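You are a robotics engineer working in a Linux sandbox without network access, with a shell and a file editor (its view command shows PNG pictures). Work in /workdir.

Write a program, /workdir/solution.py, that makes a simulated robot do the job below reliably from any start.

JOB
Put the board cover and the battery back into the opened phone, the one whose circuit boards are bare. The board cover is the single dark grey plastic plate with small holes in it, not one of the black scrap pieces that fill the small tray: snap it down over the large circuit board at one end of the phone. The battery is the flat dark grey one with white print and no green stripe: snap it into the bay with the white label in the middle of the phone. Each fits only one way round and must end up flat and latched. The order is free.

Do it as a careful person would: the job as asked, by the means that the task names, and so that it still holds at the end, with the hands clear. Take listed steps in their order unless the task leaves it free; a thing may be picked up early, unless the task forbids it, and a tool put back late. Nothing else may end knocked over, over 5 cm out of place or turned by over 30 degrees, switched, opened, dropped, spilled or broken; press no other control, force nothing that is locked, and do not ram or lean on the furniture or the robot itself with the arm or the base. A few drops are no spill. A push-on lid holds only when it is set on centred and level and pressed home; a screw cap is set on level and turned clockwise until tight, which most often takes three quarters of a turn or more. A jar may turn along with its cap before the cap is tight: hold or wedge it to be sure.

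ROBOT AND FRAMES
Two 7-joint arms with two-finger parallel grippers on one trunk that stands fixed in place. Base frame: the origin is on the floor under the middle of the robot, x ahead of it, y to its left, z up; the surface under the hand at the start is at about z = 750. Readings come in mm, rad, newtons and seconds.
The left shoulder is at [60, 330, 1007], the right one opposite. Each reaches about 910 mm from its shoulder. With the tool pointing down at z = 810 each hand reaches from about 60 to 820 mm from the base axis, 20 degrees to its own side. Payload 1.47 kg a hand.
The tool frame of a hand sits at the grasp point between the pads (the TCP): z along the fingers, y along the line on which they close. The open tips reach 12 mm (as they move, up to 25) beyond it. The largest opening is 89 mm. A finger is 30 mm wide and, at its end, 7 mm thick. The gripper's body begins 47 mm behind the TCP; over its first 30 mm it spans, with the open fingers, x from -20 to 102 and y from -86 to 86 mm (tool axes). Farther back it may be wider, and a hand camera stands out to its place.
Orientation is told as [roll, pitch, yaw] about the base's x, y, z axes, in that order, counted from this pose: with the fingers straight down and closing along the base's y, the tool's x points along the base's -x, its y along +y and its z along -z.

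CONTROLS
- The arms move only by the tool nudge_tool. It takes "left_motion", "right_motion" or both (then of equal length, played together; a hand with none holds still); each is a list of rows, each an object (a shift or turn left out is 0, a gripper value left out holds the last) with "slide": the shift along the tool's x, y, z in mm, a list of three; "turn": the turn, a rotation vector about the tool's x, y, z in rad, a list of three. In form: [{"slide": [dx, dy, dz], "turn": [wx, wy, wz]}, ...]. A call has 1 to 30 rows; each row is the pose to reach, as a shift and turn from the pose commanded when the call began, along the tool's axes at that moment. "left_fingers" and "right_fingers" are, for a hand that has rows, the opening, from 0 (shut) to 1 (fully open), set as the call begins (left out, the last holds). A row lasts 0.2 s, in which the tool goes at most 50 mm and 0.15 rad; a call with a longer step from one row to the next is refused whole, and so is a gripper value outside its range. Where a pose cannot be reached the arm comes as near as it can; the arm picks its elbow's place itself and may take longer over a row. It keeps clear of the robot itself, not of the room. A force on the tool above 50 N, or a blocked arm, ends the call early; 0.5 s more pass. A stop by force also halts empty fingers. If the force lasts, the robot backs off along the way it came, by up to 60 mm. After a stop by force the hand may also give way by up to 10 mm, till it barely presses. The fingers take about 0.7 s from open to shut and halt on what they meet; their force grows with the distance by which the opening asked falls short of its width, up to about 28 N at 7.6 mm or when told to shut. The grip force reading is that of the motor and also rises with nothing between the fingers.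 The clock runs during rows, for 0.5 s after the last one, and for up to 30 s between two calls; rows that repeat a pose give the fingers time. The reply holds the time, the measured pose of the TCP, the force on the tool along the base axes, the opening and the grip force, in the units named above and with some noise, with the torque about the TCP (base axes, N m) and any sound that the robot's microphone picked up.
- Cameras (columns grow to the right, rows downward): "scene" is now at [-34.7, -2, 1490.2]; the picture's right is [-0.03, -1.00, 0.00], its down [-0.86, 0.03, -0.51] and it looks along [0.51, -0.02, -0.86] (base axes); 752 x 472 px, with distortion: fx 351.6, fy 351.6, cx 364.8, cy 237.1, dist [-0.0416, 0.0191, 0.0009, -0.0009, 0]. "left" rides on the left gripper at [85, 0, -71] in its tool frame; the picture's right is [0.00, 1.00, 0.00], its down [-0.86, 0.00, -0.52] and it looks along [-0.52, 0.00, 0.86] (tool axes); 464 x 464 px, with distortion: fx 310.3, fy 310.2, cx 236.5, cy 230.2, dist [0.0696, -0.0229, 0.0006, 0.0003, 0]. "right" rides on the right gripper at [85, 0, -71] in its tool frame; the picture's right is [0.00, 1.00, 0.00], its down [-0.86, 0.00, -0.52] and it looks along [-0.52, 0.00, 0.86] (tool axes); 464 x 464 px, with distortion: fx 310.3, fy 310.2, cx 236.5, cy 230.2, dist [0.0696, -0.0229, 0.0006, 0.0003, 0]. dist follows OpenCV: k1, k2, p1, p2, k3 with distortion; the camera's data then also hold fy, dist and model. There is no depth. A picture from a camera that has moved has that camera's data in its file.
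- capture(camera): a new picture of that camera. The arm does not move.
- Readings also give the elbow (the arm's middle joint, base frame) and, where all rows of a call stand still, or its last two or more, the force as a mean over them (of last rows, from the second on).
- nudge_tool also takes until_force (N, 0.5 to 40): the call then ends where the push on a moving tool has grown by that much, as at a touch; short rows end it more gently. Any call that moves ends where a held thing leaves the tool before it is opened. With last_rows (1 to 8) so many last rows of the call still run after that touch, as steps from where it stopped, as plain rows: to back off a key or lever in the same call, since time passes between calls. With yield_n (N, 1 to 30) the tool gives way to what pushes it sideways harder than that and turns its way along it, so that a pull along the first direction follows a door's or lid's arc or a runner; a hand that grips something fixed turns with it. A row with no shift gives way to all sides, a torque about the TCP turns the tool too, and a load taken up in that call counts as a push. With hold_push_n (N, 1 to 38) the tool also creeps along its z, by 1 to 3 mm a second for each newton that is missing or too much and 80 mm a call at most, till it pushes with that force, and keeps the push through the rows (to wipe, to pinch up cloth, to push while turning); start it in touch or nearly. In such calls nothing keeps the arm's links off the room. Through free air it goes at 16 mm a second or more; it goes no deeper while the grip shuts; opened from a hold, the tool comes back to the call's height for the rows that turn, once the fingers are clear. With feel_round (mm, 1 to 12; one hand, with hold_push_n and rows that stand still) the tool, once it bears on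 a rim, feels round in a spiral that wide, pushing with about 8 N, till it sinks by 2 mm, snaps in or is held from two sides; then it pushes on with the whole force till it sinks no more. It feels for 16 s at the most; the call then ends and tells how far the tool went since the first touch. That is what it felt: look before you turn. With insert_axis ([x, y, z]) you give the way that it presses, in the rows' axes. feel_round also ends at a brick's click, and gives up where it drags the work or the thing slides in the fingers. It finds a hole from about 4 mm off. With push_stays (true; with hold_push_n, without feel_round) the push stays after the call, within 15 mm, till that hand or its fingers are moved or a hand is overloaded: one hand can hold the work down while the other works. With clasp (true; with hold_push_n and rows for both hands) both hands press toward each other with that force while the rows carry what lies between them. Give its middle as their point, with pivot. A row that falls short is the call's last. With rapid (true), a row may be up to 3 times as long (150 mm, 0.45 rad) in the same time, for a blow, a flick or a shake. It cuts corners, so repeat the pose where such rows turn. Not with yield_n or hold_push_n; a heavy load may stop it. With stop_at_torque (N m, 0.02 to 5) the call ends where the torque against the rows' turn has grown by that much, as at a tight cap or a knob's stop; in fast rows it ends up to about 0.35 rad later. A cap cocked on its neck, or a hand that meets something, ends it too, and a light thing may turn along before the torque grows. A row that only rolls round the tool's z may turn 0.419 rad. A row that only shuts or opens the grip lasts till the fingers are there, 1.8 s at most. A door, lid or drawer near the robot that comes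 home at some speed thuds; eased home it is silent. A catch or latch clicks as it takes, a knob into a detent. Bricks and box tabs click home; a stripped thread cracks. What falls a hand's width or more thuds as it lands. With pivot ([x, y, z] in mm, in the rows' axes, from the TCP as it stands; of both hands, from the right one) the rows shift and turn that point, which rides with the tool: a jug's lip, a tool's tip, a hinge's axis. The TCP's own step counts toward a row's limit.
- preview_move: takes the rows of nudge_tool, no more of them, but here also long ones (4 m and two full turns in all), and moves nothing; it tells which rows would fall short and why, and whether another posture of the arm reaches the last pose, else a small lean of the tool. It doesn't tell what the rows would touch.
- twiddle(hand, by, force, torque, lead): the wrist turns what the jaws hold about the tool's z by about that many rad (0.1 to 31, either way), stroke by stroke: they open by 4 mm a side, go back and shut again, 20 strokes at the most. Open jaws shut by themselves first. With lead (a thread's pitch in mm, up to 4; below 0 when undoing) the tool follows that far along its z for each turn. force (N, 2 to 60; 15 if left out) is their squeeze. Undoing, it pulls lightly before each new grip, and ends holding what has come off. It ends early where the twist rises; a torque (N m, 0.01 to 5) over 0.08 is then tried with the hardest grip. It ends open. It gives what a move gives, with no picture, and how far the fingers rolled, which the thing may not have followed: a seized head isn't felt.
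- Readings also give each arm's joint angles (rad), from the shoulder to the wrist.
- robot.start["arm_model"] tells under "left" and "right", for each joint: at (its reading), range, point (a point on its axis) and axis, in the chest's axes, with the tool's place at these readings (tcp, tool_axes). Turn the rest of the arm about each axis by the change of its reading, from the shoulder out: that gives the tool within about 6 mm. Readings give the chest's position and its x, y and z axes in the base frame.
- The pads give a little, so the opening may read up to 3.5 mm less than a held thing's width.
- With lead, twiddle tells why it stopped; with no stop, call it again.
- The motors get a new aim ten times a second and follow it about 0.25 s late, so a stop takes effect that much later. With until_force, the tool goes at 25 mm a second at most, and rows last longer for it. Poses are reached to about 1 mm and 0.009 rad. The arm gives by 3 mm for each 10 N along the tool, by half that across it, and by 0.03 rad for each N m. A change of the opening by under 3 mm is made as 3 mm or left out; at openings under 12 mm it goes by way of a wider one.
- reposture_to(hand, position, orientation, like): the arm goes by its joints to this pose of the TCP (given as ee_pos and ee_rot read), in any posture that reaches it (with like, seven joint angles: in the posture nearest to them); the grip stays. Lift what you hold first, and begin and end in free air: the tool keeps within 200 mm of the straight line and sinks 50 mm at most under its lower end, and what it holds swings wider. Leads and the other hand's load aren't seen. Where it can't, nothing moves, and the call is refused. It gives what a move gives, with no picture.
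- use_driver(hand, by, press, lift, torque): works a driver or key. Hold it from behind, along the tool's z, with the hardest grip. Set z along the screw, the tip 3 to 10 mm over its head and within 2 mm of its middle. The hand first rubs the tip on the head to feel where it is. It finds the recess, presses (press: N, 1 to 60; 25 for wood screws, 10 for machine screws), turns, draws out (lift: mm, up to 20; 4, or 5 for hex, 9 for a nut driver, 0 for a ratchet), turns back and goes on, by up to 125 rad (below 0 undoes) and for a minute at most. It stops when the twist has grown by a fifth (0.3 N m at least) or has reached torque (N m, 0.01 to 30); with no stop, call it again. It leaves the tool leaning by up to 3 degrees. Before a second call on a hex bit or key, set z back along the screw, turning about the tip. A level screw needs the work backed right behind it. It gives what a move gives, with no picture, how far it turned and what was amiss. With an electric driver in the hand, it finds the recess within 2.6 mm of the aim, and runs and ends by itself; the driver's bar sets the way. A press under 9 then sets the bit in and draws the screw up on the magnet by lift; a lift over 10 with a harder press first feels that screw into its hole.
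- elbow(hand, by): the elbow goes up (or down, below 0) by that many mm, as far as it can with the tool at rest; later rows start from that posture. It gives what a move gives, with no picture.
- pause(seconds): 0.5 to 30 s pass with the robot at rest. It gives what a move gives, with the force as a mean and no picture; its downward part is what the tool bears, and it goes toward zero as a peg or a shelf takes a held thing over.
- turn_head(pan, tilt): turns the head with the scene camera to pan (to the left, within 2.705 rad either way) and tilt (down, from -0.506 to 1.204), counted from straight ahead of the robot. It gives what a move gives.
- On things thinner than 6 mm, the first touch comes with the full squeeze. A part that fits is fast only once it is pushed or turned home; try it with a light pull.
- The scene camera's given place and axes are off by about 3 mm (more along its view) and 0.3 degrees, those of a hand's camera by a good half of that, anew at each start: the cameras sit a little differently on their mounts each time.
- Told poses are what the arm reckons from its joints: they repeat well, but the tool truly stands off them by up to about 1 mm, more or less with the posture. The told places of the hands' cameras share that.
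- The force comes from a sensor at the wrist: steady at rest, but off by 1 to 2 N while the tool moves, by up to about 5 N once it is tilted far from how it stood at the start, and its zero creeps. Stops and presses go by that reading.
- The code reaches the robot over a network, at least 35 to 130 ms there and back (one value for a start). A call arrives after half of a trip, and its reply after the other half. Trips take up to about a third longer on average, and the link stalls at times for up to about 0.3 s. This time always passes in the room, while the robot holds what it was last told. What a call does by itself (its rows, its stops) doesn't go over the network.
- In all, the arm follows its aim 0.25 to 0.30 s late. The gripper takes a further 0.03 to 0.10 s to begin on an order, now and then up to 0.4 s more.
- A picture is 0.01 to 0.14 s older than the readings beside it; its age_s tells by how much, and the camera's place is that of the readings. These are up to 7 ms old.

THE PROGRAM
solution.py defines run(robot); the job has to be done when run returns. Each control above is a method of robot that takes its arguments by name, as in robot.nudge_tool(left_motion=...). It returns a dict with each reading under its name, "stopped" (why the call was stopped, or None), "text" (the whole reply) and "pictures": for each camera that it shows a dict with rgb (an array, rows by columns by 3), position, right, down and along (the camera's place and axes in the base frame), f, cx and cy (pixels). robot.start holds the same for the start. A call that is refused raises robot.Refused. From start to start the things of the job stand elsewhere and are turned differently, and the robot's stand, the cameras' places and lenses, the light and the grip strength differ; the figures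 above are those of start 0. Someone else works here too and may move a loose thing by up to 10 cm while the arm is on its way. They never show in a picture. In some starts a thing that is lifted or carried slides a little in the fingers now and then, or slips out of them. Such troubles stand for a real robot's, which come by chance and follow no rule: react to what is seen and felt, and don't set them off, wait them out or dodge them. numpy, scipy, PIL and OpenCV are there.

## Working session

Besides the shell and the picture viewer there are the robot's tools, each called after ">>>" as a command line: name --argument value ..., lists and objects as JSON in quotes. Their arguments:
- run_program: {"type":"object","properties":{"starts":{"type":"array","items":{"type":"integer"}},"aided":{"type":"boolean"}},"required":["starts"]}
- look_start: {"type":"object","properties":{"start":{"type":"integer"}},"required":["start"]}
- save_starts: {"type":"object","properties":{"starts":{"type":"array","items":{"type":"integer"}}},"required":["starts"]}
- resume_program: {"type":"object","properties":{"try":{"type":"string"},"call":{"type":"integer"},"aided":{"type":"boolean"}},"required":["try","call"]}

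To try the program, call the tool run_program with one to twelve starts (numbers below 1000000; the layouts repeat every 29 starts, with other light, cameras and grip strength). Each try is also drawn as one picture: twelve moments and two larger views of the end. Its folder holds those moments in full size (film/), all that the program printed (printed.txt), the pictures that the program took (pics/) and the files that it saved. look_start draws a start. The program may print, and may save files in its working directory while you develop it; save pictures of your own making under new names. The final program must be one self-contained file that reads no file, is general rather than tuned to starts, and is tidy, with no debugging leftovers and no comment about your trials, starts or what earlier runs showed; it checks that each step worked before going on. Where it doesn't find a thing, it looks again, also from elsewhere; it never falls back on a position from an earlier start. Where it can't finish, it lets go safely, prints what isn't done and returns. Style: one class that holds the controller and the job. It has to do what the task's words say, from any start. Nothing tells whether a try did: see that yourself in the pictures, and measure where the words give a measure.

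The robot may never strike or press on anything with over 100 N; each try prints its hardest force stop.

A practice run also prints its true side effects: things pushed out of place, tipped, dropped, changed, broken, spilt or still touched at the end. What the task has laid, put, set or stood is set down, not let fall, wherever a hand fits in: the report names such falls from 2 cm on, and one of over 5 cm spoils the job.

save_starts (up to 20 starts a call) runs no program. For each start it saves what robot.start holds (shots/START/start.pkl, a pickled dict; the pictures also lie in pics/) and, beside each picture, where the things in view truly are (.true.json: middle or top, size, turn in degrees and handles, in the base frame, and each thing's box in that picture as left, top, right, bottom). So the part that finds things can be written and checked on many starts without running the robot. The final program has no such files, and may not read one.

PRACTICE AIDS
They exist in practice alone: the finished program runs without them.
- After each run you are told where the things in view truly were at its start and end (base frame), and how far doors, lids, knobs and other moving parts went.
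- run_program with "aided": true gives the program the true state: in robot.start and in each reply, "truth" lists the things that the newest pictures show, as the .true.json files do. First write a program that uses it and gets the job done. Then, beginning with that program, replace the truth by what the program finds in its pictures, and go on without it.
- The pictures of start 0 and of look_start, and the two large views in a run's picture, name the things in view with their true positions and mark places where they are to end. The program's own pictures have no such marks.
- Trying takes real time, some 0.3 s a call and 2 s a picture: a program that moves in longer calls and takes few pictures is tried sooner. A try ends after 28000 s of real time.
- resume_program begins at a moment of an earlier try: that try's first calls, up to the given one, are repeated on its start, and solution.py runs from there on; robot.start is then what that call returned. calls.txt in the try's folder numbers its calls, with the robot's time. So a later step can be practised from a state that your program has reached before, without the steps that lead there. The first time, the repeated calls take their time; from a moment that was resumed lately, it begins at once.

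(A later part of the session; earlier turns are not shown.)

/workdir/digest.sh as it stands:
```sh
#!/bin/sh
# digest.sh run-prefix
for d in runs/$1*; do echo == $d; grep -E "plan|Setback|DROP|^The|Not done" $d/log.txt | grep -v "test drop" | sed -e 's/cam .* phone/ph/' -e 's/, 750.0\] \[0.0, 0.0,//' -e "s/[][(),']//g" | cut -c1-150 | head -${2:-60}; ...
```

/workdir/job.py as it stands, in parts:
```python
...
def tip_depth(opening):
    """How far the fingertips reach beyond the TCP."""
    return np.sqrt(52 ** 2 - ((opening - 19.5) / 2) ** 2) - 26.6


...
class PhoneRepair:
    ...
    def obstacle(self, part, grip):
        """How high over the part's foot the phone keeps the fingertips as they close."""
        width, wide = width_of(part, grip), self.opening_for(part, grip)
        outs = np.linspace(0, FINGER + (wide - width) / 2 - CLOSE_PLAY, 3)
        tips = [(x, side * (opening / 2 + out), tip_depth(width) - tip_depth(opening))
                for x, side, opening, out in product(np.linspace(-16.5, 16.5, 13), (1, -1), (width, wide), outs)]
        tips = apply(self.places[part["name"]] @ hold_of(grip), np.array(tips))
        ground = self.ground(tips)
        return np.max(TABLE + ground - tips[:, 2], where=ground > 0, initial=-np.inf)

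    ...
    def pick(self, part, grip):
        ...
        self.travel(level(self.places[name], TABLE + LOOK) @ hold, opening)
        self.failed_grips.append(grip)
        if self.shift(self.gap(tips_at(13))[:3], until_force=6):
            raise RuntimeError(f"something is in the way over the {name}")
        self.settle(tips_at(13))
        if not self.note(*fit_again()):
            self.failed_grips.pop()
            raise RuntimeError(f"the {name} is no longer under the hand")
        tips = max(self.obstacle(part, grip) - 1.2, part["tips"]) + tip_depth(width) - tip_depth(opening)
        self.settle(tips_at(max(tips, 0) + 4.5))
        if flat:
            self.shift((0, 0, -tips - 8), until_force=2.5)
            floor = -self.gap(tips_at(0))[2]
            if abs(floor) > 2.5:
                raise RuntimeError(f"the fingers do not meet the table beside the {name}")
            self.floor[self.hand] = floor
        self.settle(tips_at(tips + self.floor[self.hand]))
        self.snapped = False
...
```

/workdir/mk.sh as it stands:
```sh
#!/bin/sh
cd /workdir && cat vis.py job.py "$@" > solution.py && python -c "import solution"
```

```bash
cd /workdir && ./digest.sh 032 40; for r in runs/032*; do echo == $r; grep -E "fit phone.*True|slide_phone" $r/log.txt | awk '{print $1,$2,$3,$4,$8}' | uniq | awk 'BEGIN{p=-99} /fit/{x=$3; gsub(/[\[,]/,"",x); if ((x-p)^2>16) print; p=x; next} {print}'; done
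```

```text
== runs/032_start13
Setback: the phone does not slide to its place
The phone was at 655.59879679  44.72499472 is at 728.14754129   7.34906873 750.         2.4513051590537467
  plan left 1 0 tips -inf offset 174.33 2.18 -5.05 0.0 0.0 -52.68 ph 643.31 25.88 142.93
The board cover is latched in the phone.
  plan left 0 0 tips -inf offset -2.58 162.57 -3.2 0.0 0.0 -52.99 ph 646.96 23.94 143.28
The battery is latched in the phone.
The phone was to be left at 688.45556216  27.98800306
== runs/032_start14
The phone was at 662.34375587  12.52843744 is at 731.91738454   3.35626436 750.         0.18249971520703412
  plan left 1 15 tips -inf offset -123.23 129.25 -5.05 0.0 0.0 79.56 ph 731.88 3.12 10.43
The board cover is latched in the phone.
  plan left 0 0 tips -inf offset -158.59 -86.55 -3.2 0.0 0.0 80.71 ph 670.39 8.04 9.29
Setback: the battery slipped out of the fingers
Setback: stopped in row 1 left hand: the held thing left the tool; the commanded pose is now the measured one
  plan left 2 0 tips -inf offset -158.53 -86.12 -3.2 0.0 0.0 79.96 ph 670.35 7.68 9.29
Setback: the battery slipped out of the fingers
  plan left 0 0 tips -inf offset -110.36 -61.53 1.09 5.46 -2.35 0.39 ph 667.07 7.68 9.24
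The battery is latched in the phone.
The phone was to be left at 692.85079123   8.7178436 
== runs/032_start6
The phone was at 654.95665461  51.79025869 is at 721.91131637  19.69359533 750.         -0.0022183638481921846
  plan left 1 0 tips -inf offset -85.77 127.39 -5.05 0.0 0.0 89.84 ph 721.7 19.8 -0.14
The board cover is latched in the phone.
  plan left 2 0 tips -inf offset -104.88 -91.79 -3.2 0.0 0.0 91.75 ph 683.39 37.19 -1.97
The battery is latched in the phone.
The phone was to be left at 685.29442451  37.90717509
== runs/032_start8
The phone was at 660.49036071  34.20399439 is at 732.14580404   4.25846867 750.         3.0613247916858577
  plan left 1 -5 tips -inf offset 89.32 -75.84 -5.05 0.0 0.0 -85.72 ph 630.7 21.71 175.79
Setback: the fingers did not get hold of the board cover
  plan left 0 0 tips -inf offset 89.13 -74.99 -5.05 0.0 0.0 -85.42 ph 624.4 19.8 175.76
The board cover is latched in the phone.
  plan left 0 0 tips -inf offset 9.02 122.12 -3.2 0.0 0.0 -85.54 ph 625.96 20.06 175.69
The battery is latched in the phone.
The phone was to be left at 692.59851253  20.66815757
== runs/032_start13
fit phone [655.6, 44.72, 140.6]
[10] slide_phone   
fit phone [712.48, 15.73, 140.08]
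fit phone [720.18, 11.42, 140.27]
fit phone [724.97, 8.76, 140.4]
[101] slide_phone   
fit phone [668.62, 22.74, 143.29]
fit phone [643.26, 25.88, 142.93]
[256] slide_phone   
fit phone [674.24, 25.55, 143.2]
fit phone [684.32, 26.48, 143.35]
== runs/032_start14
fit phone [662.34, 12.53, 11.56]
[12] slide_phone   
fit phone [715.85, 6.31, 11.05]
fit phone [731.92, 3.36, 10.46]
[148] slide_phone   
fit phone [678.56, 5.94, 9.31]
fit phone [670.28, 8.04, 9.29]
[305] slide_phone   
fit phone [686.6, 8.62, 9.92]
== runs/032_start6
fit phone [654.96, 51.79, -0.57]
fit phone [721.12, 19.77, -0.16]
[116] slide_phone   
fit phone [686.78, 34.34, -2.06]
[206] slide_phone   
== runs/032_start8
fit phone [660.49, 34.2, 177.6]
[10] slide_phone   
fit phone [731.78, 4.28, 175.37]
[58] slide_phone   
fit phone [630.53, 21.71, 175.79]
fit phone [624.33, 19.8, 175.76]
[216] slide_phone   
fit phone [676.37, 19.79, 175.05]
fit phone [688.84, 20.23, 174.96]
```

```bash
cd /workdir && grep -n -B42 -A22 "did not get hold" runs/032_start8/log.txt | cut -c1-170
```

```text
55-    mv l [591.6, 99.7, 814.6] [0.002, 0.002, 0.0] Fz 0.2 w 88.8  
56-    picture [509.2, 99.5, 882.0]
57-      fit d cover [593.73, 100.42, 749.81] [0.23, -0.01, 90.07] proof 0.63 o 0.94 m 0.76 True
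58-[58] slide_phone
59-[58] find phone
60-[58] confirm phone
61-    mv l [690.0, 24.3, 815.4] [0.002, 0.002, 0.0] Fz 0.1 w 88.8  
62-    picture [607.4, 24.0, 883.0]
63-      fit phone [731.63, 4.31, 749.94] [-0.05, -0.04, 175.37] proof 0.76 o 0.91 m 0.98 True
64-    mv l [683.3, 26.2, 814.9] [0.002, 0.002, 0.0] Fz -0.1 w 88.8  
65-    mv l [683.3, 26.3, 814.8] [0.002, 0.002, 0.0] Fz 0.1 w 0.0  
66-    mv l [683.0, 27.1, 785.4] [0.002, 0.002, 0.0] Fz -0.1 w 0.0  
67-    mv l [683.4, 25.4, 786.1] [0.002, 0.002, 0.0] Fz 0.0 w 0.0  
68-    mv l [683.4, 26.2, 786.2] [0.002, 0.002, 0.0] Fz 0.3 w 0.0  
69-    mv l [683.1, 26.3, 785.0] [0.002, 0.002, 0.0] Fz 0.2 w 0.0  
70-    mv l [683.3, 26.2, 779.7] [0.002, 0.002, 0.0] Fz 0.5 w 0.0 touch 3 
71-    mv l [577.2, 44.2, 779.5] [0.002, 0.0, -0.002] Fz 3.0 w 0.0  
72-    mv l [577.3, 43.6, 814.5] [0.002, 0.0, -0.002] Fz -0.1 w 0.0  
73-[77] find phone
74-[77] confirm phone
75-    mv l [635.1, 21.6, 813.8] [-0.003, 0.0, -0.002] Fz 0.1 w 88.8  
76-    picture [552.4, 21.9, 881.5]
77-      fit phone [630.53, 21.71, 750.3] [-0.04, -0.02, 175.79] proof 0.75 o 0.93 m 0.97 True
78-[79] find board cover
79-[79] confirm board cover
80-    mv l [593.0, 100.2, 815.8] [-0.005, 0.0, 0.0] Fz 0.0 w 88.8  
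81-    picture [510.7, 100.4, 883.1]
82-      fit d cover [593.85, 100.47, 749.95] [0.25, -0.05, 90.07] proof 0.63 o 0.94 m 0.74 True
83-  plan ('left', (1, -5)) tips -inf offset [89.32, -75.84, -5.05] [0.0, 0.0, -85.72] cam [ 2.57 -0.   -4.23] floor 0.0 phone [630.7, 21.71, 750.0] [0.0, 0.0, 175.79]
84-[82] pick board cover (1, -5)
85-    mv l [598.8, 100.5, 814.5] [-0.005, -0.003, -3.138] Fz 0.3 w 58.0  
86-    mv l [599.6, 100.1, 785.5] [-0.005, -0.003, -3.138] Fz 0.4 w 58.0  
87-    mv l [598.0, 100.2, 784.1] [-0.005, -0.003, -3.138] Fz 0.3 w 58.0  
88-    mv l [599.3, 100.3, 785.3] [-0.005, -0.002, -3.138] Fz 0.3 w 58.0  
89-    picture [681.9, 100.0, 852.6]
90-      fit d cover [587.11, 98.69, 749.83] [-0.01, 0.07, 90.03] proof 0.47 o 0.97 m 0.64 True
91-    mv l [591.8, 98.1, 780.1] [-0.005, -0.002, -3.138] Fz 0.2 w 58.0  
92-    mv l [592.3, 98.5, 771.9] [-0.005, -0.003, -3.138] Fz 0.7 w 58.0 touch 2.5 
93-    mv l [592.0, 98.4, 776.4] [-0.005, -0.002, -3.138] Fz 0.1 w 58.0  
94-    mv l [592.0, 98.5, 775.2] [-0.005, -0.003, -3.138] Fz 0.3 w 58.0  
95-    mv l [592.9, 98.5, 777.7] [-0.007, 0.004, -3.14] Fz 4.3 w 39.3  
96-    mv l [592.8, 98.7, 778.0] [-0.008, 0.002, -3.14] Fz 0.3 w 57.1  
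97:Setback: the fingers did not get hold of the board cover
98-[104] find phone
99-[104] confirm phone
100-    mv l [592.1, 99.4, 811.6] [-0.008, 0.002, -3.14] Fz -0.1 w 57.1  
101-    mv l [591.9, 98.7, 815.1] [-0.008, 0.002, -3.14] Fz 0.0 w 57.1  
102-    mv l [631.2, 21.4, 814.4] [-0.009, 0.0, -3.14] Fz 0.3 w 88.8  
103-    picture [714.1, 20.7, 882.3]
104-      fit phone [624.33, 19.8, 749.89] [0.01, 0.28, 175.76] proof 0.75 o 1.00 m 0.95 True
105-[108] find board cover
106-[108] confirm board cover
107-    mv l [586.5, 99.1, 815.9] [-0.009, 0.002, -3.14] Fz 0.0 w 88.8  
108-    picture [669.1, 98.5, 883.5]
109-      fit d cover [587.67, 97.72, 749.98] [-0.04, 0.04, 90.34] proof 0.44 o 0.99 m 0.75 True
110-  plan ('left', (0, 0)) tips -inf offset [89.13, -74.99, -5.05] [0.0, 0.0, -85.42] cam [ 2.39 -0.   -3.93] floor 0.12 phone [624.4, 19.8, 750.0] [0.0, 0.0, 175.76]
111-[111] make_room board cover
112-[111] pick board cover (0, 0)
113-    mv l [588.6, 97.4, 814.9] [-0.009, 0.0, 1.58] Fz 0.2 w 80.0  
114-    mv l [587.4, 97.4, 778.4] [-0.009, 0.0, 1.581] Fz 0.3 w 80.0  
115-    mv l [587.4, 97.4, 778.5] [0.0, 0.0, 1.581] Fz 0.3 w 80.0  
116-    picture [588.3, 14.6, 846.2]
117-      fit d cover [589.94, 101.71, 750.23] [0.08, 0.09, 90.38] proof 0.52 o 0.92 m 0.70 True
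118-    mv l [589.4, 101.3, 772.6] [0.0, 0.0, 1.581] Fz 0.4 w 80.0  
119-    mv l [589.1, 101.7, 765.9] [0.0, 0.0, 1.581] Fz 1.1 w 80.0 touch 2.5 
```

```bash
cd /workdir && cat > /tmp/x.py <<'EOF'
s = open('job.py').read()
def rep(a, b):
    global s
    assert s.count(a) == 1, (s.count(a), a)
    s = s.replace(a, b)
rep('''        tips = max(self.obstacle(part, grip) - 1.2, part["tips"]) + tip_depth(width) - tip_depth(opening)
''', '''        lowest = part["tips"] if flat else max(self.obstacle(part, grip) - 1.2, part["tips"])
        tips = lowest + tip_depth(width) - tip_depth(opening)
''')
rep('''        """How high over the part's foot the phone keeps the fingertips as they close."""
''', '''        """How high over the part's foot the phone keeps the fingertips as they close; on the table, with a margin."""
''')
open('job.py', 'w').write(s)
EOF
python < /tmp/x.py; awk 'length > 120 {print FILENAME": "FNR": "length}' vis.py job.py; ./mk.sh log.py
```

```text
(no output)
```

>>> run_program --starts '[37,41,42,43,44,45,46,47,48,49]'

```text
start 37: the program ran to its end; ended at 140 s after 99 calls; force stops 0; side effects: none; picture: runs/033_start37/film.png
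truly, at the start (base frame, mm): opened phone middle [659.0, 33.0, 753.0], turned 177.0 degrees; black board cover middle [590.0, 100.0, 752.0], turned 90.0 degrees; old phone battery middle [590.0, -100.0, 753.0], turned 90.0 degrees; metal spudger middle [731.0, -180.0, 754.0], turned -158.0 degrees; curved tweezers middle [721.0, -230.0, 758.0], turned 138.0 degrees; curved tweezers leg middle [730.0, -229.0, 756.0], turned to -0.0 degrees (shut 0.0, open 6.0); blue double brush middle [738.0, -153.0, 759.0], turned -63.0 degrees; white back cover middle [818.0, 96.0, 754.0], turned 136.0 degrees
truly, at the end (base frame, mm): opened phone middle [662.0, 32.0, 753.0], turned 177.0 degrees; new phone battery middle [600.0, -550.0, 753.0], turned -78.0 degrees; charger switch middle [725.0, -399.0, 770.0], slid to 0.0 (shut 0.0, open 14.0); steel parts dish middle [610.0, -670.0, 771.0], turned -90.0 degrees
truly, parts that move: curved tweezers leg turns from 0 (shut) to 6 (open) degrees: -0 at the start, -0 to -0 on the way, -0 at the end; screwdriver swivel turns from 0 (shut) to 360 (open) degrees: 0 at the start, 0 to 0 on the way, 0 at the end; straight tweezers leg turns from 0 (shut) to 8 (open) degrees: -0 at the start, -0 to -0 on the way, -0 at the end; phone power key slides from 0 (shut) to 1 (open) mm: -0 at the start, -0 to -0 on the way, -0 at the end; long volume key slides from 0 (shut) to 1 (open) mm: -0 at the start, -0 to -0 on the way, -0 at the end; broad tweezers leg turns from 0 (shut) to 4 (open) degrees: -0 at the start, -0 to -0 on the way, -0 at the end; charger switch slides from 0 (shut) to 14 (open) mm: 0 at the start, 0 to 0 on the way, 0 at the end
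The board cover is latched in the phone.
The battery is latched in the phone.

start 41: the program ran to its end; ended at 164 s after 111 calls; force stops 0; side effects: none; picture: runs/033_start41/film.png
truly, at the start (base frame, mm): opened phone middle [662.0, -8.0, 753.0], turned -133.0 degrees; old phone battery middle [540.0, -150.0, 753.0], turned 90.0 degrees; metal spudger middle [681.0, -230.0, 754.0], turned -158.0 degrees; blue double brush middle [688.0, -203.0, 759.0], turned -63.0 degrees; curved tweezers leg middle [680.0, -279.0, 756.0], turned to -0.0 degrees (shut 0.0, open 6.0); curved tweezers middle [671.0, -280.0, 758.0], turned 138.0 degrees; black board cover middle [540.0, 50.0, 752.0], turned 90.0 degrees; long volume key middle [667.0, 52.0, 754.0], slid to -0.0 (shut 0.0, open 1.0); phone power key middle [656.0, 40.0, 754.0], slid to -0.0 (shut 0.0, open 1.0); precision screwdriver middle [744.0, -143.0, 757.0], turned -144.0 degrees; speaker module middle [800.0, 280.0, 752.0], turned -90.0 degrees; charger switch middle [675.0, -449.0, 770.0], slid to 0.0 (shut 0.0, open 14.0); white back cover middle [768.0, 46.0, 754.0], turned 136.0 degrees; flat wooden brush middle [811.0, -216.0, 754.0], turned -7.0 degrees; screwdriver swivel middle [800.0, -102.0, 758.0], turned to 0.0 degrees (shut 0.0, open 360.0); big yellow screwdriver middle [870.0, -197.0, 758.0], turned -6.0 degrees
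truly, at the end (base frame, mm): opened phone middle [666.0, -8.0, 753.0], turned -132.0 degrees; new phone battery middle [550.0, -600.0, 753.0], turned -78.0 degrees; charger switch middle [675.0, -449.0, 770.0], slid to 0.0 (shut 0.0, open 14.0); curved tweezers middle [671.0, -280.0, 758.0], turned 138.0 degrees; curved tweezers leg middle [680.0, -279.0, 756.0], turned to -0.0 degrees (shut 0.0, open 6.0); metal spudger middle [681.0, -230.0, 754.0], turned -158.0 degrees; battery charger middle [714.0, -484.0, 758.0], turned -90.0 degrees
truly, parts that move: curved tweezers leg turns from 0 (shut) to 6 (open) degrees: -0 at the start, -0 to -0 on the way, -0 at the end; long volume key slides from 0 (shut) to 1 (open) mm: -0 at the start, -0 to -0 on the way, -0 at the end; phone power key slides from 0 (shut) to 1 (open) mm: -0 at the start, -0 to -0 on the way, -0 at the end; charger switch slides from 0 (shut) to 14 (open) mm: 0 at the start, 0 to 0 on the way, 0 at the end; screwdriver swivel turns from 0 (shut) to 360 (open) degrees: 0 at the start, 0 to 0 on the way, 0 at the end; straight tweezers leg turns from 0 (shut) to 8 (open) degrees: -0 at the start, -0 to -0 on the way, -0 at the end; broad tweezers leg turns from 0 (shut) to 4 (open) degrees: -0 at the start, -0 to -0 on the way, -0 at the end
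The board cover is latched in the phone.
The battery is latched in the phone.

start 42: the program ran to its end; ended at 253 s after 245 calls; force stops 0; side effects: none; picture: runs/033_start42/film.png
truly, at the start (base frame, mm): opened phone middle [656.0, 44.0, 753.0], turned 140.0 degrees; black board cover middle [540.0, 100.0, 752.0], turned 90.0 degrees; curved tweezers middle [671.0, -230.0, 758.0], turned 138.0 degrees; curved tweezers leg middle [680.0, -229.0, 756.0], turned to -0.0 degrees (shut 0.0, open 6.0); metal spudger middle [681.0, -180.0, 754.0], turned -158.0 degrees; old phone battery middle [540.0, -100.0, 753.0], turned 90.0 degrees; blue double brush middle [688.0, -153.0, 759.0], turned -63.0 degrees; battery charger middle [714.0, -434.0, 758.0], turned -90.0 degrees; white back cover middle [768.0, 96.0, 754.0], turned 136.0 degrees; precision screwdriver middle [744.0, -93.0, 757.0], turned -144.0 degrees; green toothbrush middle [823.0, -304.0, 758.0], turned -13.0 degrees; small speckled brush middle [836.0, -261.0, 753.0], turned 2.0 degrees; long maroon brush middle [830.0, -276.0, 755.0], turned 0.0 degrees; new phone battery middle [550.0, -550.0, 753.0], turned -78.0 degrees; flat wooden brush middle [811.0, -166.0, 754.0], turned -7.0 degrees; red screwdriver middle [856.0, -245.0, 757.0], turned 8.0 degrees
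truly, at the end (base frame, mm): opened phone middle [657.0, 45.0, 753.0], turned 140.0 degrees; new phone battery middle [550.0, -550.0, 753.0], turned -78.0 degrees; charger switch middle [675.0, -399.0, 770.0], slid to 0.0 (shut 0.0, open 14.0); steel parts dish middle [560.0, -670.0, 771.0], turned -90.0 degrees; battery charger middle [714.0, -434.0, 758.0], turned -90.0 degrees; curved tweezers middle [671.0, -230.0, 758.0], turned 138.0 degrees; curved tweezers leg middle [680.0, -229.0, 756.0], turned to -0.0 degrees (shut 0.0, open 6.0)
truly, parts that move: curved tweezers leg turns from 0 (shut) to 6 (open) degrees: -0 at the start, -0 to -0 on the way, -0 at the end; screwdriver swivel turns from 0 (shut) to 360 (open) degrees: 0 at the start, 0 to 0 on the way, 0 at the end; phone power key slides from 0 (shut) to 1 (open) mm: -0 at the start, -0 to -0 on the way, -0 at the end; long volume key slides from 0 (shut) to 1 (open) mm: -0 at the start, -0 to -0 on the way, -0 at the end; charger switch slides from 0 (shut) to 14 (open) mm: 0 at the start, 0 to 0 on the way, 0 at the end; straight tweezers leg turns from 0 (shut) to 8 (open) degrees: -0 at the start, -0 to -0 on the way, -0 at the end; broad tweezers leg turns from 0 (shut) to 4 (open) degrees: -0 at the start, -0 to -0 on the way, -0 at the end
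Not done: the board cover is not latched in the phone.
The battery is latched in the phone.

start 43: the program ran to its end; ended at 149 s after 109 calls; force stops 0; side effects: none; picture: runs/033_start43/film.png
truly, at the start (base frame, mm): opened phone middle [662.0, 14.0, 753.0], turned 12.0 degrees; curved tweezers middle [671.0, -230.0, 758.0], turned 138.0 degrees; curved tweezers leg middle [680.0, -229.0, 756.0], turned to -0.0 degrees (shut 0.0, open 6.0); metal spudger middle [681.0, -180.0, 754.0], turned -158.0 degrees; blue double brush middle [688.0, -153.0, 759.0], turned -63.0 degrees; charger switch middle [675.0, -399.0, 770.0], slid to 0.0 (shut 0.0, open 14.0); old phone battery middle [540.0, -100.0, 753.0], turned 90.0 degrees; black board cover middle [540.0, 100.0, 752.0], turned 90.0 degrees; precision screwdriver middle [744.0, -93.0, 757.0], turned -144.0 degrees; green toothbrush middle [823.0, -304.0, 758.0], turned -13.0 degrees; small speckled brush middle [836.0, -261.0, 753.0], turned 2.0 degrees; flat wooden brush middle [811.0, -166.0, 754.0], turned -7.0 degrees; red screwdriver middle [856.0, -245.0, 757.0], turned 8.0 degrees; long maroon brush middle [830.0, -276.0, 755.0], turned 0.0 degrees; battery charger middle [714.0, -434.0, 758.0], turned -90.0 degrees; broad tweezers leg middle [837.0, -232.0, 756.0], turned to -0.0 degrees (shut 0.0, open 4.0)
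truly, at the end (base frame, mm): opened phone middle [665.0, 12.0, 753.0], turned 11.0 degrees; new phone battery middle [550.0, -550.0, 753.0], turned -78.0 degrees; charger switch middle [675.0, -399.0, 770.0], slid to 0.0 (shut 0.0, open 14.0); steel parts dish middle [560.0, -670.0, 771.0], turned -90.0 degrees; battery charger middle [714.0, -434.0, 758.0], turned -90.0 degrees; curved tweezers middle [671.0, -230.0, 758.0], turned 138.0 degrees; curved tweezers leg middle [680.0, -229.0, 756.0], turned to -0.0 degrees (shut 0.0, open 6.0)
truly, parts that move: curved tweezers leg turns from 0 (shut) to 6 (open) degrees: -0 at the start, -0 to -0 on the way, -0 at the end; charger switch slides from 0 (shut) to 14 (open) mm: 0 at the start, 0 to 0 on the way, 0 at the end; broad tweezers leg turns from 0 (shut) to 4 (open) degrees: -0 at the start, -0 to -0 on the way, -0 at the end; screwdriver swivel turns from 0 (shut) to 360 (open) degrees: 0 at the start, 0 to 0 on the way, 0 at the end; phone power key slides from 0 (shut) to 1 (open) mm: -0 at the start, -0 to -0 on the way, -0 at the end; long volume key slides from 0 (shut) to 1 (open) mm: -0 at the start, -0 to -0 on the way, -0 at the end; straight tweezers leg turns from 0 (shut) to 8 (open) degrees: -0 at the start, -0 to -0 on the way, -0 at the end
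The board cover is latched in the phone.
The battery is latched in the phone.

start 44: the program ran to its end; ended at 250 s after 195 calls; force stops 0; side effects: none; picture: runs/033_start44/film.png
truly, at the start (base frame, mm): opened phone middle [654.0, 41.0, 753.0], turned 10.0 degrees; black board cover middle [540.0, 100.0, 752.0], turned 90.0 degrees; old phone battery middle [540.0, -100.0, 753.0], turned 90.0 degrees; long volume key middle [614.0, -4.0, 754.0], slid to -0.0 (shut 0.0, open 1.0); metal spudger middle [681.0, -180.0, 754.0], turned -158.0 degrees; blue double brush middle [688.0, -153.0, 759.0], turned -63.0 degrees; curved tweezers middle [671.0, -230.0, 758.0], turned 138.0 degrees; curved tweezers leg middle [680.0, -229.0, 756.0], turned to -0.0 degrees (shut 0.0, open 6.0); white back cover middle [768.0, 96.0, 754.0], turned 136.0 degrees; precision screwdriver middle [744.0, -93.0, 757.0], turned -144.0 degrees; charger switch middle [675.0, -399.0, 770.0], slid to 0.0 (shut 0.0, open 14.0); speaker module middle [800.0, 330.0, 752.0], turned -90.0 degrees
truly, at the end (base frame, mm): opened phone middle [654.0, 38.0, 753.0], turned 10.0 degrees; new phone battery middle [550.0, -550.0, 753.0], turned -78.0 degrees; charger switch middle [675.0, -399.0, 770.0], slid to 0.0 (shut 0.0, open 14.0); steel parts dish middle [560.0, -670.0, 771.0], turned -90.0 degrees; battery charger middle [714.0, -434.0, 758.0], turned -90.0 degrees; curved tweezers middle [671.0, -230.0, 758.0], turned 138.0 degrees; curved tweezers leg middle [680.0, -229.0, 756.0], turned to -0.0 degrees (shut 0.0, open 6.0)
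truly, parts that move: long volume key slides from 0 (shut) to 1 (open) mm: -0 at the start, -0 to -0 on the way, -0 at the end; curved tweezers leg turns from 0 (shut) to 6 (open) degrees: -0 at the start, -0 to -0 on the way, -0 at the end; charger switch slides from 0 (shut) to 14 (open) mm: 0 at the start, 0 to 0 on the way, 0 at the end; screwdriver swivel turns from 0 (shut) to 360 (open) degrees: 0 at the start, 0 to 0 on the way, 0 at the end; phone power key slides from 0 (shut) to 1 (open) mm: -0 at the start, -0 to -0 on the way, -0 at the end; straight tweezers leg turns from 0 (shut) to 8 (open) degrees: -0 at the start, -0 to -0 on the way, -0 at the end; broad tweezers leg turns from 0 (shut) to 4 (open) degrees: -0 at the start, -0 to -0 on the way, -0 at the end
The board cover is latched in the phone.
The battery is latched in the phone.

start 45: the program ran to its end; ended at 249 s after 193 calls; force stops 0; side effects: none; picture: runs/033_start45/film.png
truly, at the start (base frame, mm): opened phone middle [609.0, -17.0, 753.0], turned 160.0 degrees; old phone battery middle [490.0, -150.0, 753.0], turned 90.0 degrees; metal spudger middle [631.0, -230.0, 754.0], turned -158.0 degrees; curved tweezers middle [621.0, -280.0, 758.0], turned 138.0 degrees; curved tweezers leg middle [630.0, -279.0, 756.0], turned to -0.0 degrees (shut 0.0, open 6.0); blue double brush middle [638.0, -203.0, 759.0], turned -63.0 degrees; black board cover middle [490.0, 50.0, 752.0], turned 90.0 degrees; charger switch middle [625.0, -449.0, 770.0], slid to 0.0 (shut 0.0, open 14.0); precision screwdriver middle [694.0, -143.0, 757.0], turned -144.0 degrees; speaker module middle [750.0, 280.0, 752.0], turned -90.0 degrees; phone power key middle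 [651.0, 7.0, 754.0], slid to -0.0 (shut 0.0, open 1.0); white back cover middle [718.0, 46.0, 754.0], turned 136.0 degrees; long volume key middle [666.0, 2.0, 754.0], slid to -0.0 (shut 0.0, open 1.0); flat wooden brush middle [761.0, -216.0, 754.0], turned -7.0 degrees; screwdriver swivel middle [750.0, -102.0, 758.0], turned to 0.0 degrees (shut 0.0, open 360.0); big yellow screwdriver middle [820.0, -197.0, 758.0], turned -6.0 degrees
truly, at the end (base frame, mm): opened phone middle [615.0, -12.0, 753.0], turned 160.0 degrees; new phone battery middle [500.0, -600.0, 753.0], turned -78.0 degrees; charger switch middle [625.0, -449.0, 770.0], slid to 0.0 (shut 0.0, open 14.0); curved tweezers middle [621.0, -280.0, 758.0], turned 138.0 degrees; curved tweezers leg middle [630.0, -279.0, 756.0], turned to -0.0 degrees (shut 0.0, open 6.0); battery charger middle [664.0, -484.0, 758.0], turned -90.0 degrees; metal spudger middle [631.0, -230.0, 754.0], turned -158.0 degrees; blue double brush middle [638.0, -203.0, 759.0], turned -63.0 degrees; steel parts dish middle [510.0, -720.0, 771.0], turned -90.0 degrees
truly, parts that move: curved tweezers leg turns from 0 (shut) to 6 (open) degrees: -0 at the start, -0 to -0 on the way, -0 at the end; charger switch slides from 0 (shut) to 14 (open) mm: 0 at the start, 0 to 0 on the way, 0 at the end; phone power key slides from 0 (shut) to 1 (open) mm: -0 at the start, -0 to -0 on the way, -0 at the end; long volume key slides from 0 (shut) to 1 (open) mm: -0 at the start, -0 to -0 on the way, -0 at the end; screwdriver swivel turns from 0 (shut) to 360 (open) degrees: 0 at the start, 0 to 0 on the way, 0 at the end; straight tweezers leg turns from 0 (shut) to 8 (open) degrees: -0 at the start, -0 to -0 on the way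, -0 at the end; broad tweezers leg turns from 0 (shut) to 4 (open) degrees: -0 at the start, -0 to -0 on the way, -0 at the end
The board cover is latched in the phone.
The battery is latched in the phone.

start 46: the program ran to its end; ended at 1151 s after 996 calls; force stops 0; side effects: none; picture: runs/033_start46/film.png
truly, at the start (base frame, mm): opened phone middle [631.0, -35.0, 753.0], turned 90.0 degrees; old phone battery middle [540.0, -150.0, 753.0], turned 90.0 degrees; metal spudger middle [681.0, -230.0, 754.0], turned -158.0 degrees; curved tweezers middle [671.0, -280.0, 758.0], turned 138.0 degrees; curved tweezers leg middle [680.0, -279.0, 756.0], turned to -0.0 degrees (shut 0.0, open 6.0); blue double brush middle [688.0, -203.0, 759.0], turned -63.0 degrees; black board cover middle [540.0, 50.0, 752.0], turned 90.0 degrees; long volume key middle [668.0, -83.0, 754.0], slid to -0.0 (shut 0.0, open 1.0); precision screwdriver middle [744.0, -143.0, 757.0], turned -144.0 degrees; charger switch middle [675.0, -449.0, 770.0], slid to 0.0 (shut 0.0, open 14.0); flat wooden brush middle [811.0, -216.0, 754.0], turned -7.0 degrees; big yellow screwdriver middle [870.0, -197.0, 758.0], turned -6.0 degrees; screwdriver swivel middle [800.0, -102.0, 758.0], turned to 0.0 degrees (shut 0.0, open 360.0); small speckled brush middle [836.0, -311.0, 753.0], turned 2.0 degrees; red screwdriver middle [856.0, -295.0, 757.0], turned 8.0 degrees; broad tweezers leg middle [837.0, -282.0, 756.0], turned to -0.0 degrees (shut 0.0, open 4.0)
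truly, at the end (base frame, mm): opened phone middle [658.0, -56.0, 753.0], turned 90.0 degrees; new phone battery middle [550.0, -600.0, 753.0], turned -78.0 degrees; charger switch middle [675.0, -449.0, 770.0], slid to 0.0 (shut 0.0, open 14.0); metal spudger middle [681.0, -230.0, 754.0], turned -158.0 degrees; battery charger middle [714.0, -484.0, 758.0], turned -90.0 degrees
truly, parts that move: curved tweezers leg turns from 0 (shut) to 6 (open) degrees: -0 at the start, -0 to -0 on the way, -0 at the end; long volume key slides from 0 (shut) to 1 (open) mm: -0 at the start, -0 to -0 on the way, -0 at the end; charger switch slides from 0 (shut) to 14 (open) mm: 0 at the start, 0 to 0 on the way, 0 at the end; screwdriver swivel turns from 0 (shut) to 360 (open) degrees: 0 at the start, 0 to 0 on the way, 0 at the end; broad tweezers leg turns from 0 (shut) to 4 (open) degrees: -0 at the start, -0 to -0 on the way, -0 at the end; phone power key slides from 0 (shut) to 1 (open) mm: -0 at the start, -0 to -0 on the way, -0 at the end; straight tweezers leg turns from 0 (shut) to 8 (open) degrees: -0 at the start, -0 to -0 on the way, -0 at the end
Not done: the board cover is not latched in the phone.
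Not done: the battery is not latched in the phone.

start 47: the program ran to its end; ended at 220 s after 173 calls; force stops 0; side effects: none; picture: runs/033_start47/film.png
truly, at the start (base frame, mm): opened phone middle [618.0, 128.0, 753.0], turned -92.0 degrees; old phone battery middle [540.0, -50.0, 753.0], turned 90.0 degrees; long volume key middle [583.0, 177.0, 754.0], slid to -0.0 (shut 0.0, open 1.0); black board cover middle [540.0, 150.0, 752.0], turned 90.0 degrees; metal spudger middle [681.0, -130.0, 754.0], turned -158.0 degrees; blue double brush middle [688.0, -102.0, 759.0], turned -63.0 degrees; curved tweezers middle [672.0, -180.0, 758.0], turned 138.0 degrees; curved tweezers leg middle [681.0, -179.0, 756.0], turned to -0.0 degrees (shut 0.0, open 6.0); precision screwdriver middle [744.0, -43.0, 757.0], turned -144.0 degrees; speaker module middle [800.0, 380.0, 752.0], turned -90.0 degrees; charger switch middle [675.0, -349.0, 770.0], slid to 0.0 (shut 0.0, open 14.0); white back cover middle [768.0, 146.0, 754.0], turned 136.0 degrees; screwdriver swivel middle [800.0, -2.0, 758.0], turned to 0.0 degrees (shut 0.0, open 360.0); flat wooden brush middle [812.0, -116.0, 754.0], turned -7.0 degrees; big yellow screwdriver middle [870.0, -96.0, 758.0], turned -5.0 degrees
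truly, at the end (base frame, mm): opened phone middle [620.0, 128.0, 753.0], turned -92.0 degrees; new phone battery middle [550.0, -500.0, 753.0], turned -78.0 degrees; steel parts dish middle [560.0, -620.0, 771.0], turned -90.0 degrees; charger switch middle [675.0, -349.0, 770.0], slid to 0.0 (shut 0.0, open 14.0); long volume key middle [585.0, 177.0, 754.0], slid to -0.0 (shut 0.0, open 1.0); phone power key middle [584.0, 161.0, 754.0], slid to -0.0 (shut 0.0, open 1.0); black board cover middle [621.0, 175.0, 757.0], turned -93.0 degrees; battery charger middle [714.0, -384.0, 758.0], turned -90.0 degrees
truly, parts that move: long volume key slides from 0 (shut) to 1 (open) mm: -0 at the start, -0 to -0 on the way, -0 at the end; curved tweezers leg turns from 0 (shut) to 6 (open) degrees: -0 at the start, -0 to -0 on the way, -0 at the end; charger switch slides from 0 (shut) to 14 (open) mm: 0 at the start, 0 to 0 on the way, 0 at the end; screwdriver swivel turns from 0 (shut) to 360 (open) degrees: 0 at the start, 0 to 0 on the way, 0 at the end; phone power key slides from 0 (shut) to 1 (open) mm: -0 at the start, -0 to -0 on the way, -0 at the end; straight tweezers leg turns from 0 (shut) to 8 (open) degrees: -0 at the start, -0 to -0 on the way, -0 at the end; broad tweezers leg turns from 0 (shut) to 4 (open) degrees: -0 at the start, -0 to -0 on the way, -0 at the end
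The board cover is latched in the phone.
The battery is latched in the phone.

start 48: the program ran to its end; ended at 172 s after 126 calls; force stops 0; side effects: none; picture: runs/033_start48/film.png
truly, at the start (base frame, mm): opened phone middle [659.0, -15.0, 753.0], turned 31.0 degrees; black board cover middle [540.0, 50.0, 752.0], turned 90.0 degrees; old phone battery middle [540.0, -150.0, 753.0], turned 90.0 degrees; curved tweezers middle [671.0, -280.0, 758.0], turned 138.0 degrees; curved tweezers leg middle [680.0, -279.0, 756.0], turned to -0.0 degrees (shut 0.0, open 6.0); metal spudger middle [681.0, -230.0, 754.0], turned -158.0 degrees; blue double brush middle [688.0, -203.0, 759.0], turned -63.0 degrees; charger switch middle [675.0, -449.0, 770.0], slid to 0.0 (shut 0.0, open 14.0); long volume key middle [638.0, -71.0, 754.0], slid to -0.0 (shut 0.0, open 1.0); battery charger middle [714.0, -484.0, 758.0], turned -90.0 degrees; precision screwdriver middle [744.0, -143.0, 757.0], turned -144.0 degrees; new phone battery middle [550.0, -600.0, 753.0], turned -78.0 degrees; green toothbrush middle [823.0, -354.0, 758.0], turned -13.0 degrees; flat wooden brush middle [811.0, -216.0, 754.0], turned -7.0 degrees; small speckled brush middle [836.0, -311.0, 753.0], turned 2.0 degrees; long maroon brush middle [830.0, -326.0, 755.0], turned 0.0 degrees
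truly, at the end (base frame, mm): opened phone middle [662.0, -16.0, 753.0], turned 32.0 degrees; new phone battery middle [550.0, -600.0, 753.0], turned -78.0 degrees; charger switch middle [675.0, -449.0, 770.0], slid to 0.0 (shut 0.0, open 14.0); curved tweezers middle [671.0, -280.0, 758.0], turned 138.0 degrees; curved tweezers leg middle [680.0, -279.0, 756.0], turned to -0.0 degrees (shut 0.0, open 6.0); metal spudger middle [681.0, -230.0, 754.0], turned -158.0 degrees; battery charger middle [714.0, -484.0, 758.0], turned -90.0 degrees
truly, parts that move: curved tweezers leg turns from 0 (shut) to 6 (open) degrees: -0 at the start, -0 to -0 on the way, -0 at the end; charger switch slides from 0 (shut) to 14 (open) mm: 0 at the start, 0 to 0 on the way, 0 at the end; long volume key slides from 0 (shut) to 1 (open) mm: -0 at the start, -0 to -0 on the way, -0 at the end; screwdriver swivel turns from 0 (shut) to 360 (open) degrees: 0 at the start, 0 to 0 on the way, 0 at the end; phone power key slides from 0 (shut) to 1 (open) mm: -0 at the start, -0 to -0 on the way, -0 at the end; straight tweezers leg turns from 0 (shut) to 8 (open) degrees: -0 at the start, -0 to -0 on the way, -0 at the end; broad tweezers leg turns from 0 (shut) to 4 (open) degrees: -0 at the start, -0 to -0 on the way, -0 at the end
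The board cover is latched in the phone.
The battery is latched in the phone.

start 49: the program ran to its end; ended at 139 s after 101 calls; force stops 0; side effects: none; picture: runs/033_start49/film.png
truly, at the start (base frame, mm): opened phone middle [531.0, -42.0, 753.0], turned 29.0 degrees; black board cover middle [490.0, 50.0, 752.0], turned 90.0 degrees; phone power key middle [521.0, -90.0, 754.0], slid to -0.0 (shut 0.0, open 1.0); long volume key middle [507.0, -97.0, 754.0], slid to -0.0 (shut 0.0, open 1.0); curved tweezers middle [621.0, -280.0, 758.0], turned 138.0 degrees; curved tweezers leg middle [630.0, -279.0, 756.0], turned to -0.0 degrees (shut 0.0, open 6.0); metal spudger middle [631.0, -230.0, 754.0], turned -158.0 degrees; white back cover middle [718.0, 46.0, 754.0], turned 136.0 degrees; blue double brush middle [638.0, -203.0, 759.0], turned -63.0 degrees; charger switch middle [625.0, -449.0, 770.0], slid to 0.0 (shut 0.0, open 14.0); old phone battery middle [490.0, -150.0, 753.0], turned 90.0 degrees; battery charger middle [664.0, -484.0, 758.0], turned -90.0 degrees; precision screwdriver middle [694.0, -143.0, 757.0], turned -144.0 degrees; green toothbrush middle [773.0, -354.0, 758.0], turned -13.0 degrees; small speckled brush middle [786.0, -311.0, 753.0], turned 2.0 degrees; long maroon brush middle [780.0, -326.0, 755.0], turned 0.0 degrees
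truly, at the end (base frame, mm): opened phone middle [536.0, -43.0, 753.0], turned 29.0 degrees; new phone battery middle [500.0, -600.0, 753.0], turned -78.0 degrees; charger switch middle [625.0, -449.0, 770.0], slid to 0.0 (shut 0.0, open 14.0); curved tweezers middle [621.0, -280.0, 758.0], turned 138.0 degrees; curved tweezers leg middle [630.0, -279.0, 756.0], turned to -0.0 degrees (shut 0.0, open 6.0); battery charger middle [664.0, -484.0, 758.0], turned -90.0 degrees; metal spudger middle [631.0, -230.0, 754.0], turned -158.0 degrees; long volume key middle [512.0, -98.0, 754.0], slid to -0.0 (shut 0.0, open 1.0); blue double brush middle [638.0, -203.0, 759.0], turned -63.0 degrees; steel parts dish middle [510.0, -720.0, 771.0], turned -90.0 degrees; black board cover middle [495.0, -65.0, 757.0], turned 29.0 degrees
truly, parts that move: phone power key slides from 0 (shut) to 1 (open) mm: -0 at the start, -0 to -0 on the way, -0 at the end; long volume key slides from 0 (shut) to 1 (open) mm: -0 at the start, -0 to -0 on the way, -0 at the end; curved tweezers leg turns from 0 (shut) to 6 (open) degrees: -0 at the start, -0 to -0 on the way, -0 at the end; charger switch slides from 0 (shut) to 14 (open) mm: 0 at the start, 0 to 0 on the way, 0 at the end; screwdriver swivel turns from 0 (shut) to 360 (open) degrees: 0 at the start, 0 to 0 on the way, 0 at the end; straight tweezers leg turns from 0 (shut) to 8 (open) degrees: -0 at the start, -0 to -0 on the way, -0 at the end
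The board cover is latched in the phone.
The battery is latched in the phone.
```

```bash
cd /workdir && for d in runs/033*; do echo == $d; grep -E "Setback|^The|Not done|slide_phone|make_room" $d/log.txt | cut -c1-110 | uniq -c; done
```

```text
== runs/033_start37
      1 The board cover is latched in the phone.
      1 The battery is latched in the phone.
== runs/033_start41
      1 The board cover is latched in the phone.
      1 The battery is latched in the phone.
== runs/033_start42
      1 Setback: the hand fell short of its pose
      6 Setback: the left hand cannot reach [693.  30. 788.]
      1 Not done: the board cover is not latched in the phone.
      4 Setback: the phone is no longer under the hand
      1 The battery is latched in the phone.
== runs/033_start43
      1 The board cover is latched in the phone.
      1 The battery is latched in the phone.
== runs/033_start44
      1 Setback: the board cover slipped out of the fingers
      1 The board cover is latched in the phone.
      3 Setback: the battery slipped out of the fingers
      1 The battery is latched in the phone.
== runs/033_start45
      1 The board cover is latched in the phone.
      3 Setback: the battery slipped out of the fingers
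      1 The battery is latched in the phone.
== runs/033_start46
      6 Setback: the hand fell short of its pose
      1 Not done: the board cover is not latched in the phone.
      2 Setback: the battery slipped out of the fingers
      1 Setback: stopped in row 1 (left hand): the held thing left the tool; the commanded pose is now the measured on
      5 Setback: the phone is no longer under the hand
      1 Setback: the battery slipped out of the fingers
      3 Setback: the phone is no longer under the hand
      1 Setback: the battery is not in its guide
      1 Setback: the phone is no longer under the hand
      1 Setback: the battery did not go into its guide
      3 Setback: the phone is no longer under the hand
      1 Setback: the battery slipped out of the fingers
      1 Setback: the phone is no longer under the hand
      1 Setback: the battery did not go into its guide
      1 Setback: the phone is no longer under the hand
      2 Setback: the battery is not in its guide
      1 Setback: the phone is no longer under the hand
      1 Setback: the battery is not in its guide
      1 Setback: the phone is no longer under the hand
      2 Setback: the battery is not in its guide
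      1 Setback: the battery slipped out of the fingers
      1 Not done: the battery is not latched in the phone.
== runs/033_start47
      2 Setback: the board cover slipped out of the fingers
      1 The board cover is latched in the phone.
      1 Setback: the battery slipped out of the fingers
      1 The battery is latched in the phone.
== runs/033_start48
      1 Setback: the board cover slipped out of the fingers
      1 The board cover is latched in the phone.
      1 The battery is latched in the phone.
== runs/033_start49
      1 The board cover is latched in the phone.
      1 The battery is latched in the phone.
```

```bash
cd /workdir && echo 42; grep -n -B32 -A40 -m1 "fell short" runs/033_start42/log.txt | cut -c1-175; grep -n -B14 -m1 "no longer under" runs/033_start42/log.txt | cut -c1-175
```

```text
42
27-    mv l [540.2, 111.6, 772.8] [-0.003, 0.002, 1.574] Fz 0.2 w 79.9  
28-    mv l [540.3, 112.6, 773.0] [-0.003, 0.002, 1.574] Fz 0.3 w 79.9  
29-    mv l [539.1, 113.2, 772.7] [-0.003, 0.002, 1.574] Fz 0.0 w 79.9  
30-    mv l [539.0, 112.0, 772.6] [-0.003, 0.002, 1.574] Fz 0.1 w 79.9  
31-    mv l [539.5, 111.8, 765.8] [-0.001, 0.002, 1.574] Fz 0.4 w 79.9 touch 2.5 
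32-    mv l [539.5, 112.3, 767.8] [-0.003, 0.002, 1.574] Fz -0.1 w 79.9  
33-    mv l [539.9, 111.7, 769.3] [-0.005, -0.005, 1.574] Fz 2.8 w 69.9  
34-    picture [540.0, 25.8, 840.9]
35-      fit d cover [540.0, 97.05, 750.16] [0.05, 0.09, 90.4] proof 0.55 o 0.91 m 0.84 True
36-    mv l [539.1, 111.9, 786.1] [-0.005, -0.007, 1.574] Fz 0.0 w 69.9  
37-[42] set_in board cover
38-[42] line_up board cover
39-    mv l [528.1, 106.3, 786.9] [-0.004, -0.003, 2.449] Fz -0.3 w 69.9  
40-    mv l [677.7, 23.8, 787.6] [-0.007, 0.0, 2.442] Fz -0.4 w 69.9  
41-    picture [742.9, -31.5, 859.1]
42-      fit d cover [689.02, 14.63, 767.85] [-0.13, 0.23, 139.93] proof 0.59 o 0.45 m 0.86 True
43-      fit phone [657.83, 42.49, 749.55] [-0.09, 0.13, 140.41] proof 0.71 o 1.00 m 0.94 True
44-      fit phone [657.83, 42.49, 749.55] [-0.09, 0.13, 140.41] proof 0.71 o 1.00 m 0.94 True
45-  sight d cover [True, True] offset [4.92, 1.56, 13.16] [-0.03, 0.1, -0.47] held [-14.56, -0.14, -19.75] [0.27, 0.23, 0.02]
46-    mv l [677.6, 23.4, 786.5] [-0.007, -0.001, 2.44] Fz 0.2 w 69.9  
47-    mv l [680.5, 24.6, 783.4] [0.002, 0.002, 2.449] Fz -0.1 w 69.9  
48-    mv l [681.5, 24.6, 782.5] [0.002, 0.002, 2.45] Fz 0.0 w 69.9  
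49-    mv l [680.9, 22.9, 781.4] [-0.002, 0.009, 2.449] Fz 0.0 w 69.9  
50-    picture [746.3, -31.2, 853.9]
51-      fit d cover [692.48, 13.61, 761.97] [0.06, 0.77, 140.51] proof 0.61 o 0.29 m 0.85 True
52-      fit phone [657.97, 42.44, 749.8] [-0.14, 0.2, 140.41] proof 0.73 o 1.00 m 0.95 True
53-      fit phone [657.97, 42.44, 749.8] [-0.14, 0.2, 140.41] proof 0.73 o 1.00 m 0.95 True
54-  sight d cover [True, True] offset [1.74, 0.21, 6.96] [0.2, 0.57, 0.1] held [-14.67, -0.2, -19.56] [0.18, 0.26, 0.19]
55-    mv l [681.0, 22.9, 781.6] [-0.002, 0.009, 2.45] Fz 0.0 w 69.9  
56-    mv l [681.0, 24.0, 780.4] [0.005, 0.012, 2.451] Fz -0.1 w 69.9  
57-    mv l [681.1, 24.1, 780.5] [0.005, 0.012, 2.451] Fz 0.0 w 69.9  
58-    mv l [681.8, 24.8, 780.6] [0.01, 0.005, 2.459] Fz -0.1 w 69.9  
59:Setback: the hand fell short of its pose
60-[59] put_aside
61-    mv l [681.4, 25.1, 787.3] [0.009, 0.005, 2.459] Fz 0.1 w 69.9  
62-Setback: the left hand cannot reach [693.  30. 788.]
63-[60] put_aside
64-Setback: the left hand cannot reach [693.  30. 788.]
65-[60] put_aside
66-Setback: the left hand cannot reach [693.  30. 788.]
67-[60] put_aside
68-Setback: the left hand cannot reach [693.  30. 788.]
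69-[60] put_aside
70-Setback: the left hand cannot reach [693.  30. 788.]
71-[60] put_aside
72-Setback: the left hand cannot reach [693.  30. 788.]
73-Not done: the board cover is not latched in the phone.
74-    mv l [681.6, 24.9, 775.6] [0.009, 0.005, 2.457] Fz 0.9 w 69.9 touch 3 
75-[63] release
76-    mv l [681.6, 24.9, 775.6] [0.009, 0.005, 2.459] Fz 0.2 w 79.5  
77-[65] find phone
78-[65] confirm phone
79-    mv l [681.4, 26.2, 809.1] [0.007, 0.009, 2.459] Fz 0.2 w 79.5  
80-    mv l [681.2, 26.3, 816.8] [0.007, 0.009, 2.457] Fz 0.1 w 79.5  
81-    mv l [657.5, 42.2, 814.9] [0.007, 0.011, 2.459] Fz -0.2 w 88.8  
82-    picture [723.5, -10.9, 887.7]
83-      fit phone [657.86, 42.43, 749.76] [-0.05, 0.07, 140.41] proof 0.74 o 1.00 m 0.99 True
84-[70] find battery
85-    mv l [657.9, 41.8, 915.1] [0.007, 0.011, 2.457] Fz 0.1 w 88.8  
86-    mv l [520.2, -1.0, 1019.3] [0.005, 0.012, 0.005] Fz -0.2 w 88.8  
87-    picture [435.2, -1.9, 1092.8]
88-[77] confirm battery
89-    mv l [480.0, 150.4, 1021.6] [0.012, 0.012, -0.002] Fz 0.0 w 88.8  
90-    picture [394.8, 149.8, 1095.0]
91-[81] park
92-    mv l [349.4, 399.1, 998.9] [0.012, 0.012, -0.002] Fz 0.0 w 88.8  
93-    mv r [350.1, -399.8, 1020.1] [-0.002, -0.002, -0.295] Fz -0.2 w 88.8  
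94-    mv r [479.5, -150.0, 1019.8] [0.0, 0.0, 0.0] Fz 0.4 w 88.8  
95-    picture [393.6, -150.2, 1091.2]
96-[90] confirm battery
97-    mv r [539.4, -102.0, 814.6] [0.0, 0.0, 0.0] Fz 0.3 w 88.8  
98-    picture [453.8, -102.2, 886.0]
99-      fit battery [540.02, -100.74, 749.56] [0.06, 0.0, 89.97] proof 0.69 o 0.90 m 0.97 True
112-      fit battery [539.46, -100.43, 749.81] [-0.06, -0.05, 89.99] proof 0.70 o 0.81 m 0.95 True
113-    mv r [539.7, -99.9, 789.1] [-0.003, 0.005, 1.571] Fz -0.6 w 63.6  
114-[118] set_in battery
115-[118] line_up battery
116-    mv r [539.9, -99.8, 790.7] [0.002, 0.002, 2.45] Fz -0.3 w 63.6  
117-    mv r [646.5, 51.8, 790.7] [-0.002, 0.0, 2.449] Fz 0.1 w 63.6  
118-    picture [711.9, -3.2, 862.7]
119-      fit battery [646.74, 52.12, 768.55] [-0.16, -0.37, 140.27] proof 0.70 o 0.61 m 0.96 True
120-      fit phone [654.17, 39.75, 750.7] [0.0, 0.01, 140.46] proof -1.63 o 0.18 m 0.00 False
121-      fit phone [765.21, 96.15, 751.06] [0.0, 0.01, -45.8] proof -1.32 o 0.64 m 0.00 False
122-  sight battery [True, False] offset [0.89, -0.38, 15.35] [-0.16, -0.37, -0.14] held [0.02, -0.36, -22.15] [-0.04, -0.37, -0.05]
123-    mv r [647.2, 51.5, 780.5] [-0.003, 0.002, 2.449] Fz 0.6 w 63.6 touch 3 
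124-[129] release
125-    mv r [647.2, 51.6, 780.5] [-0.003, 0.002, 2.449] Fz 0.4 w 73.6  
126:Setback: the phone is no longer under the hand
```

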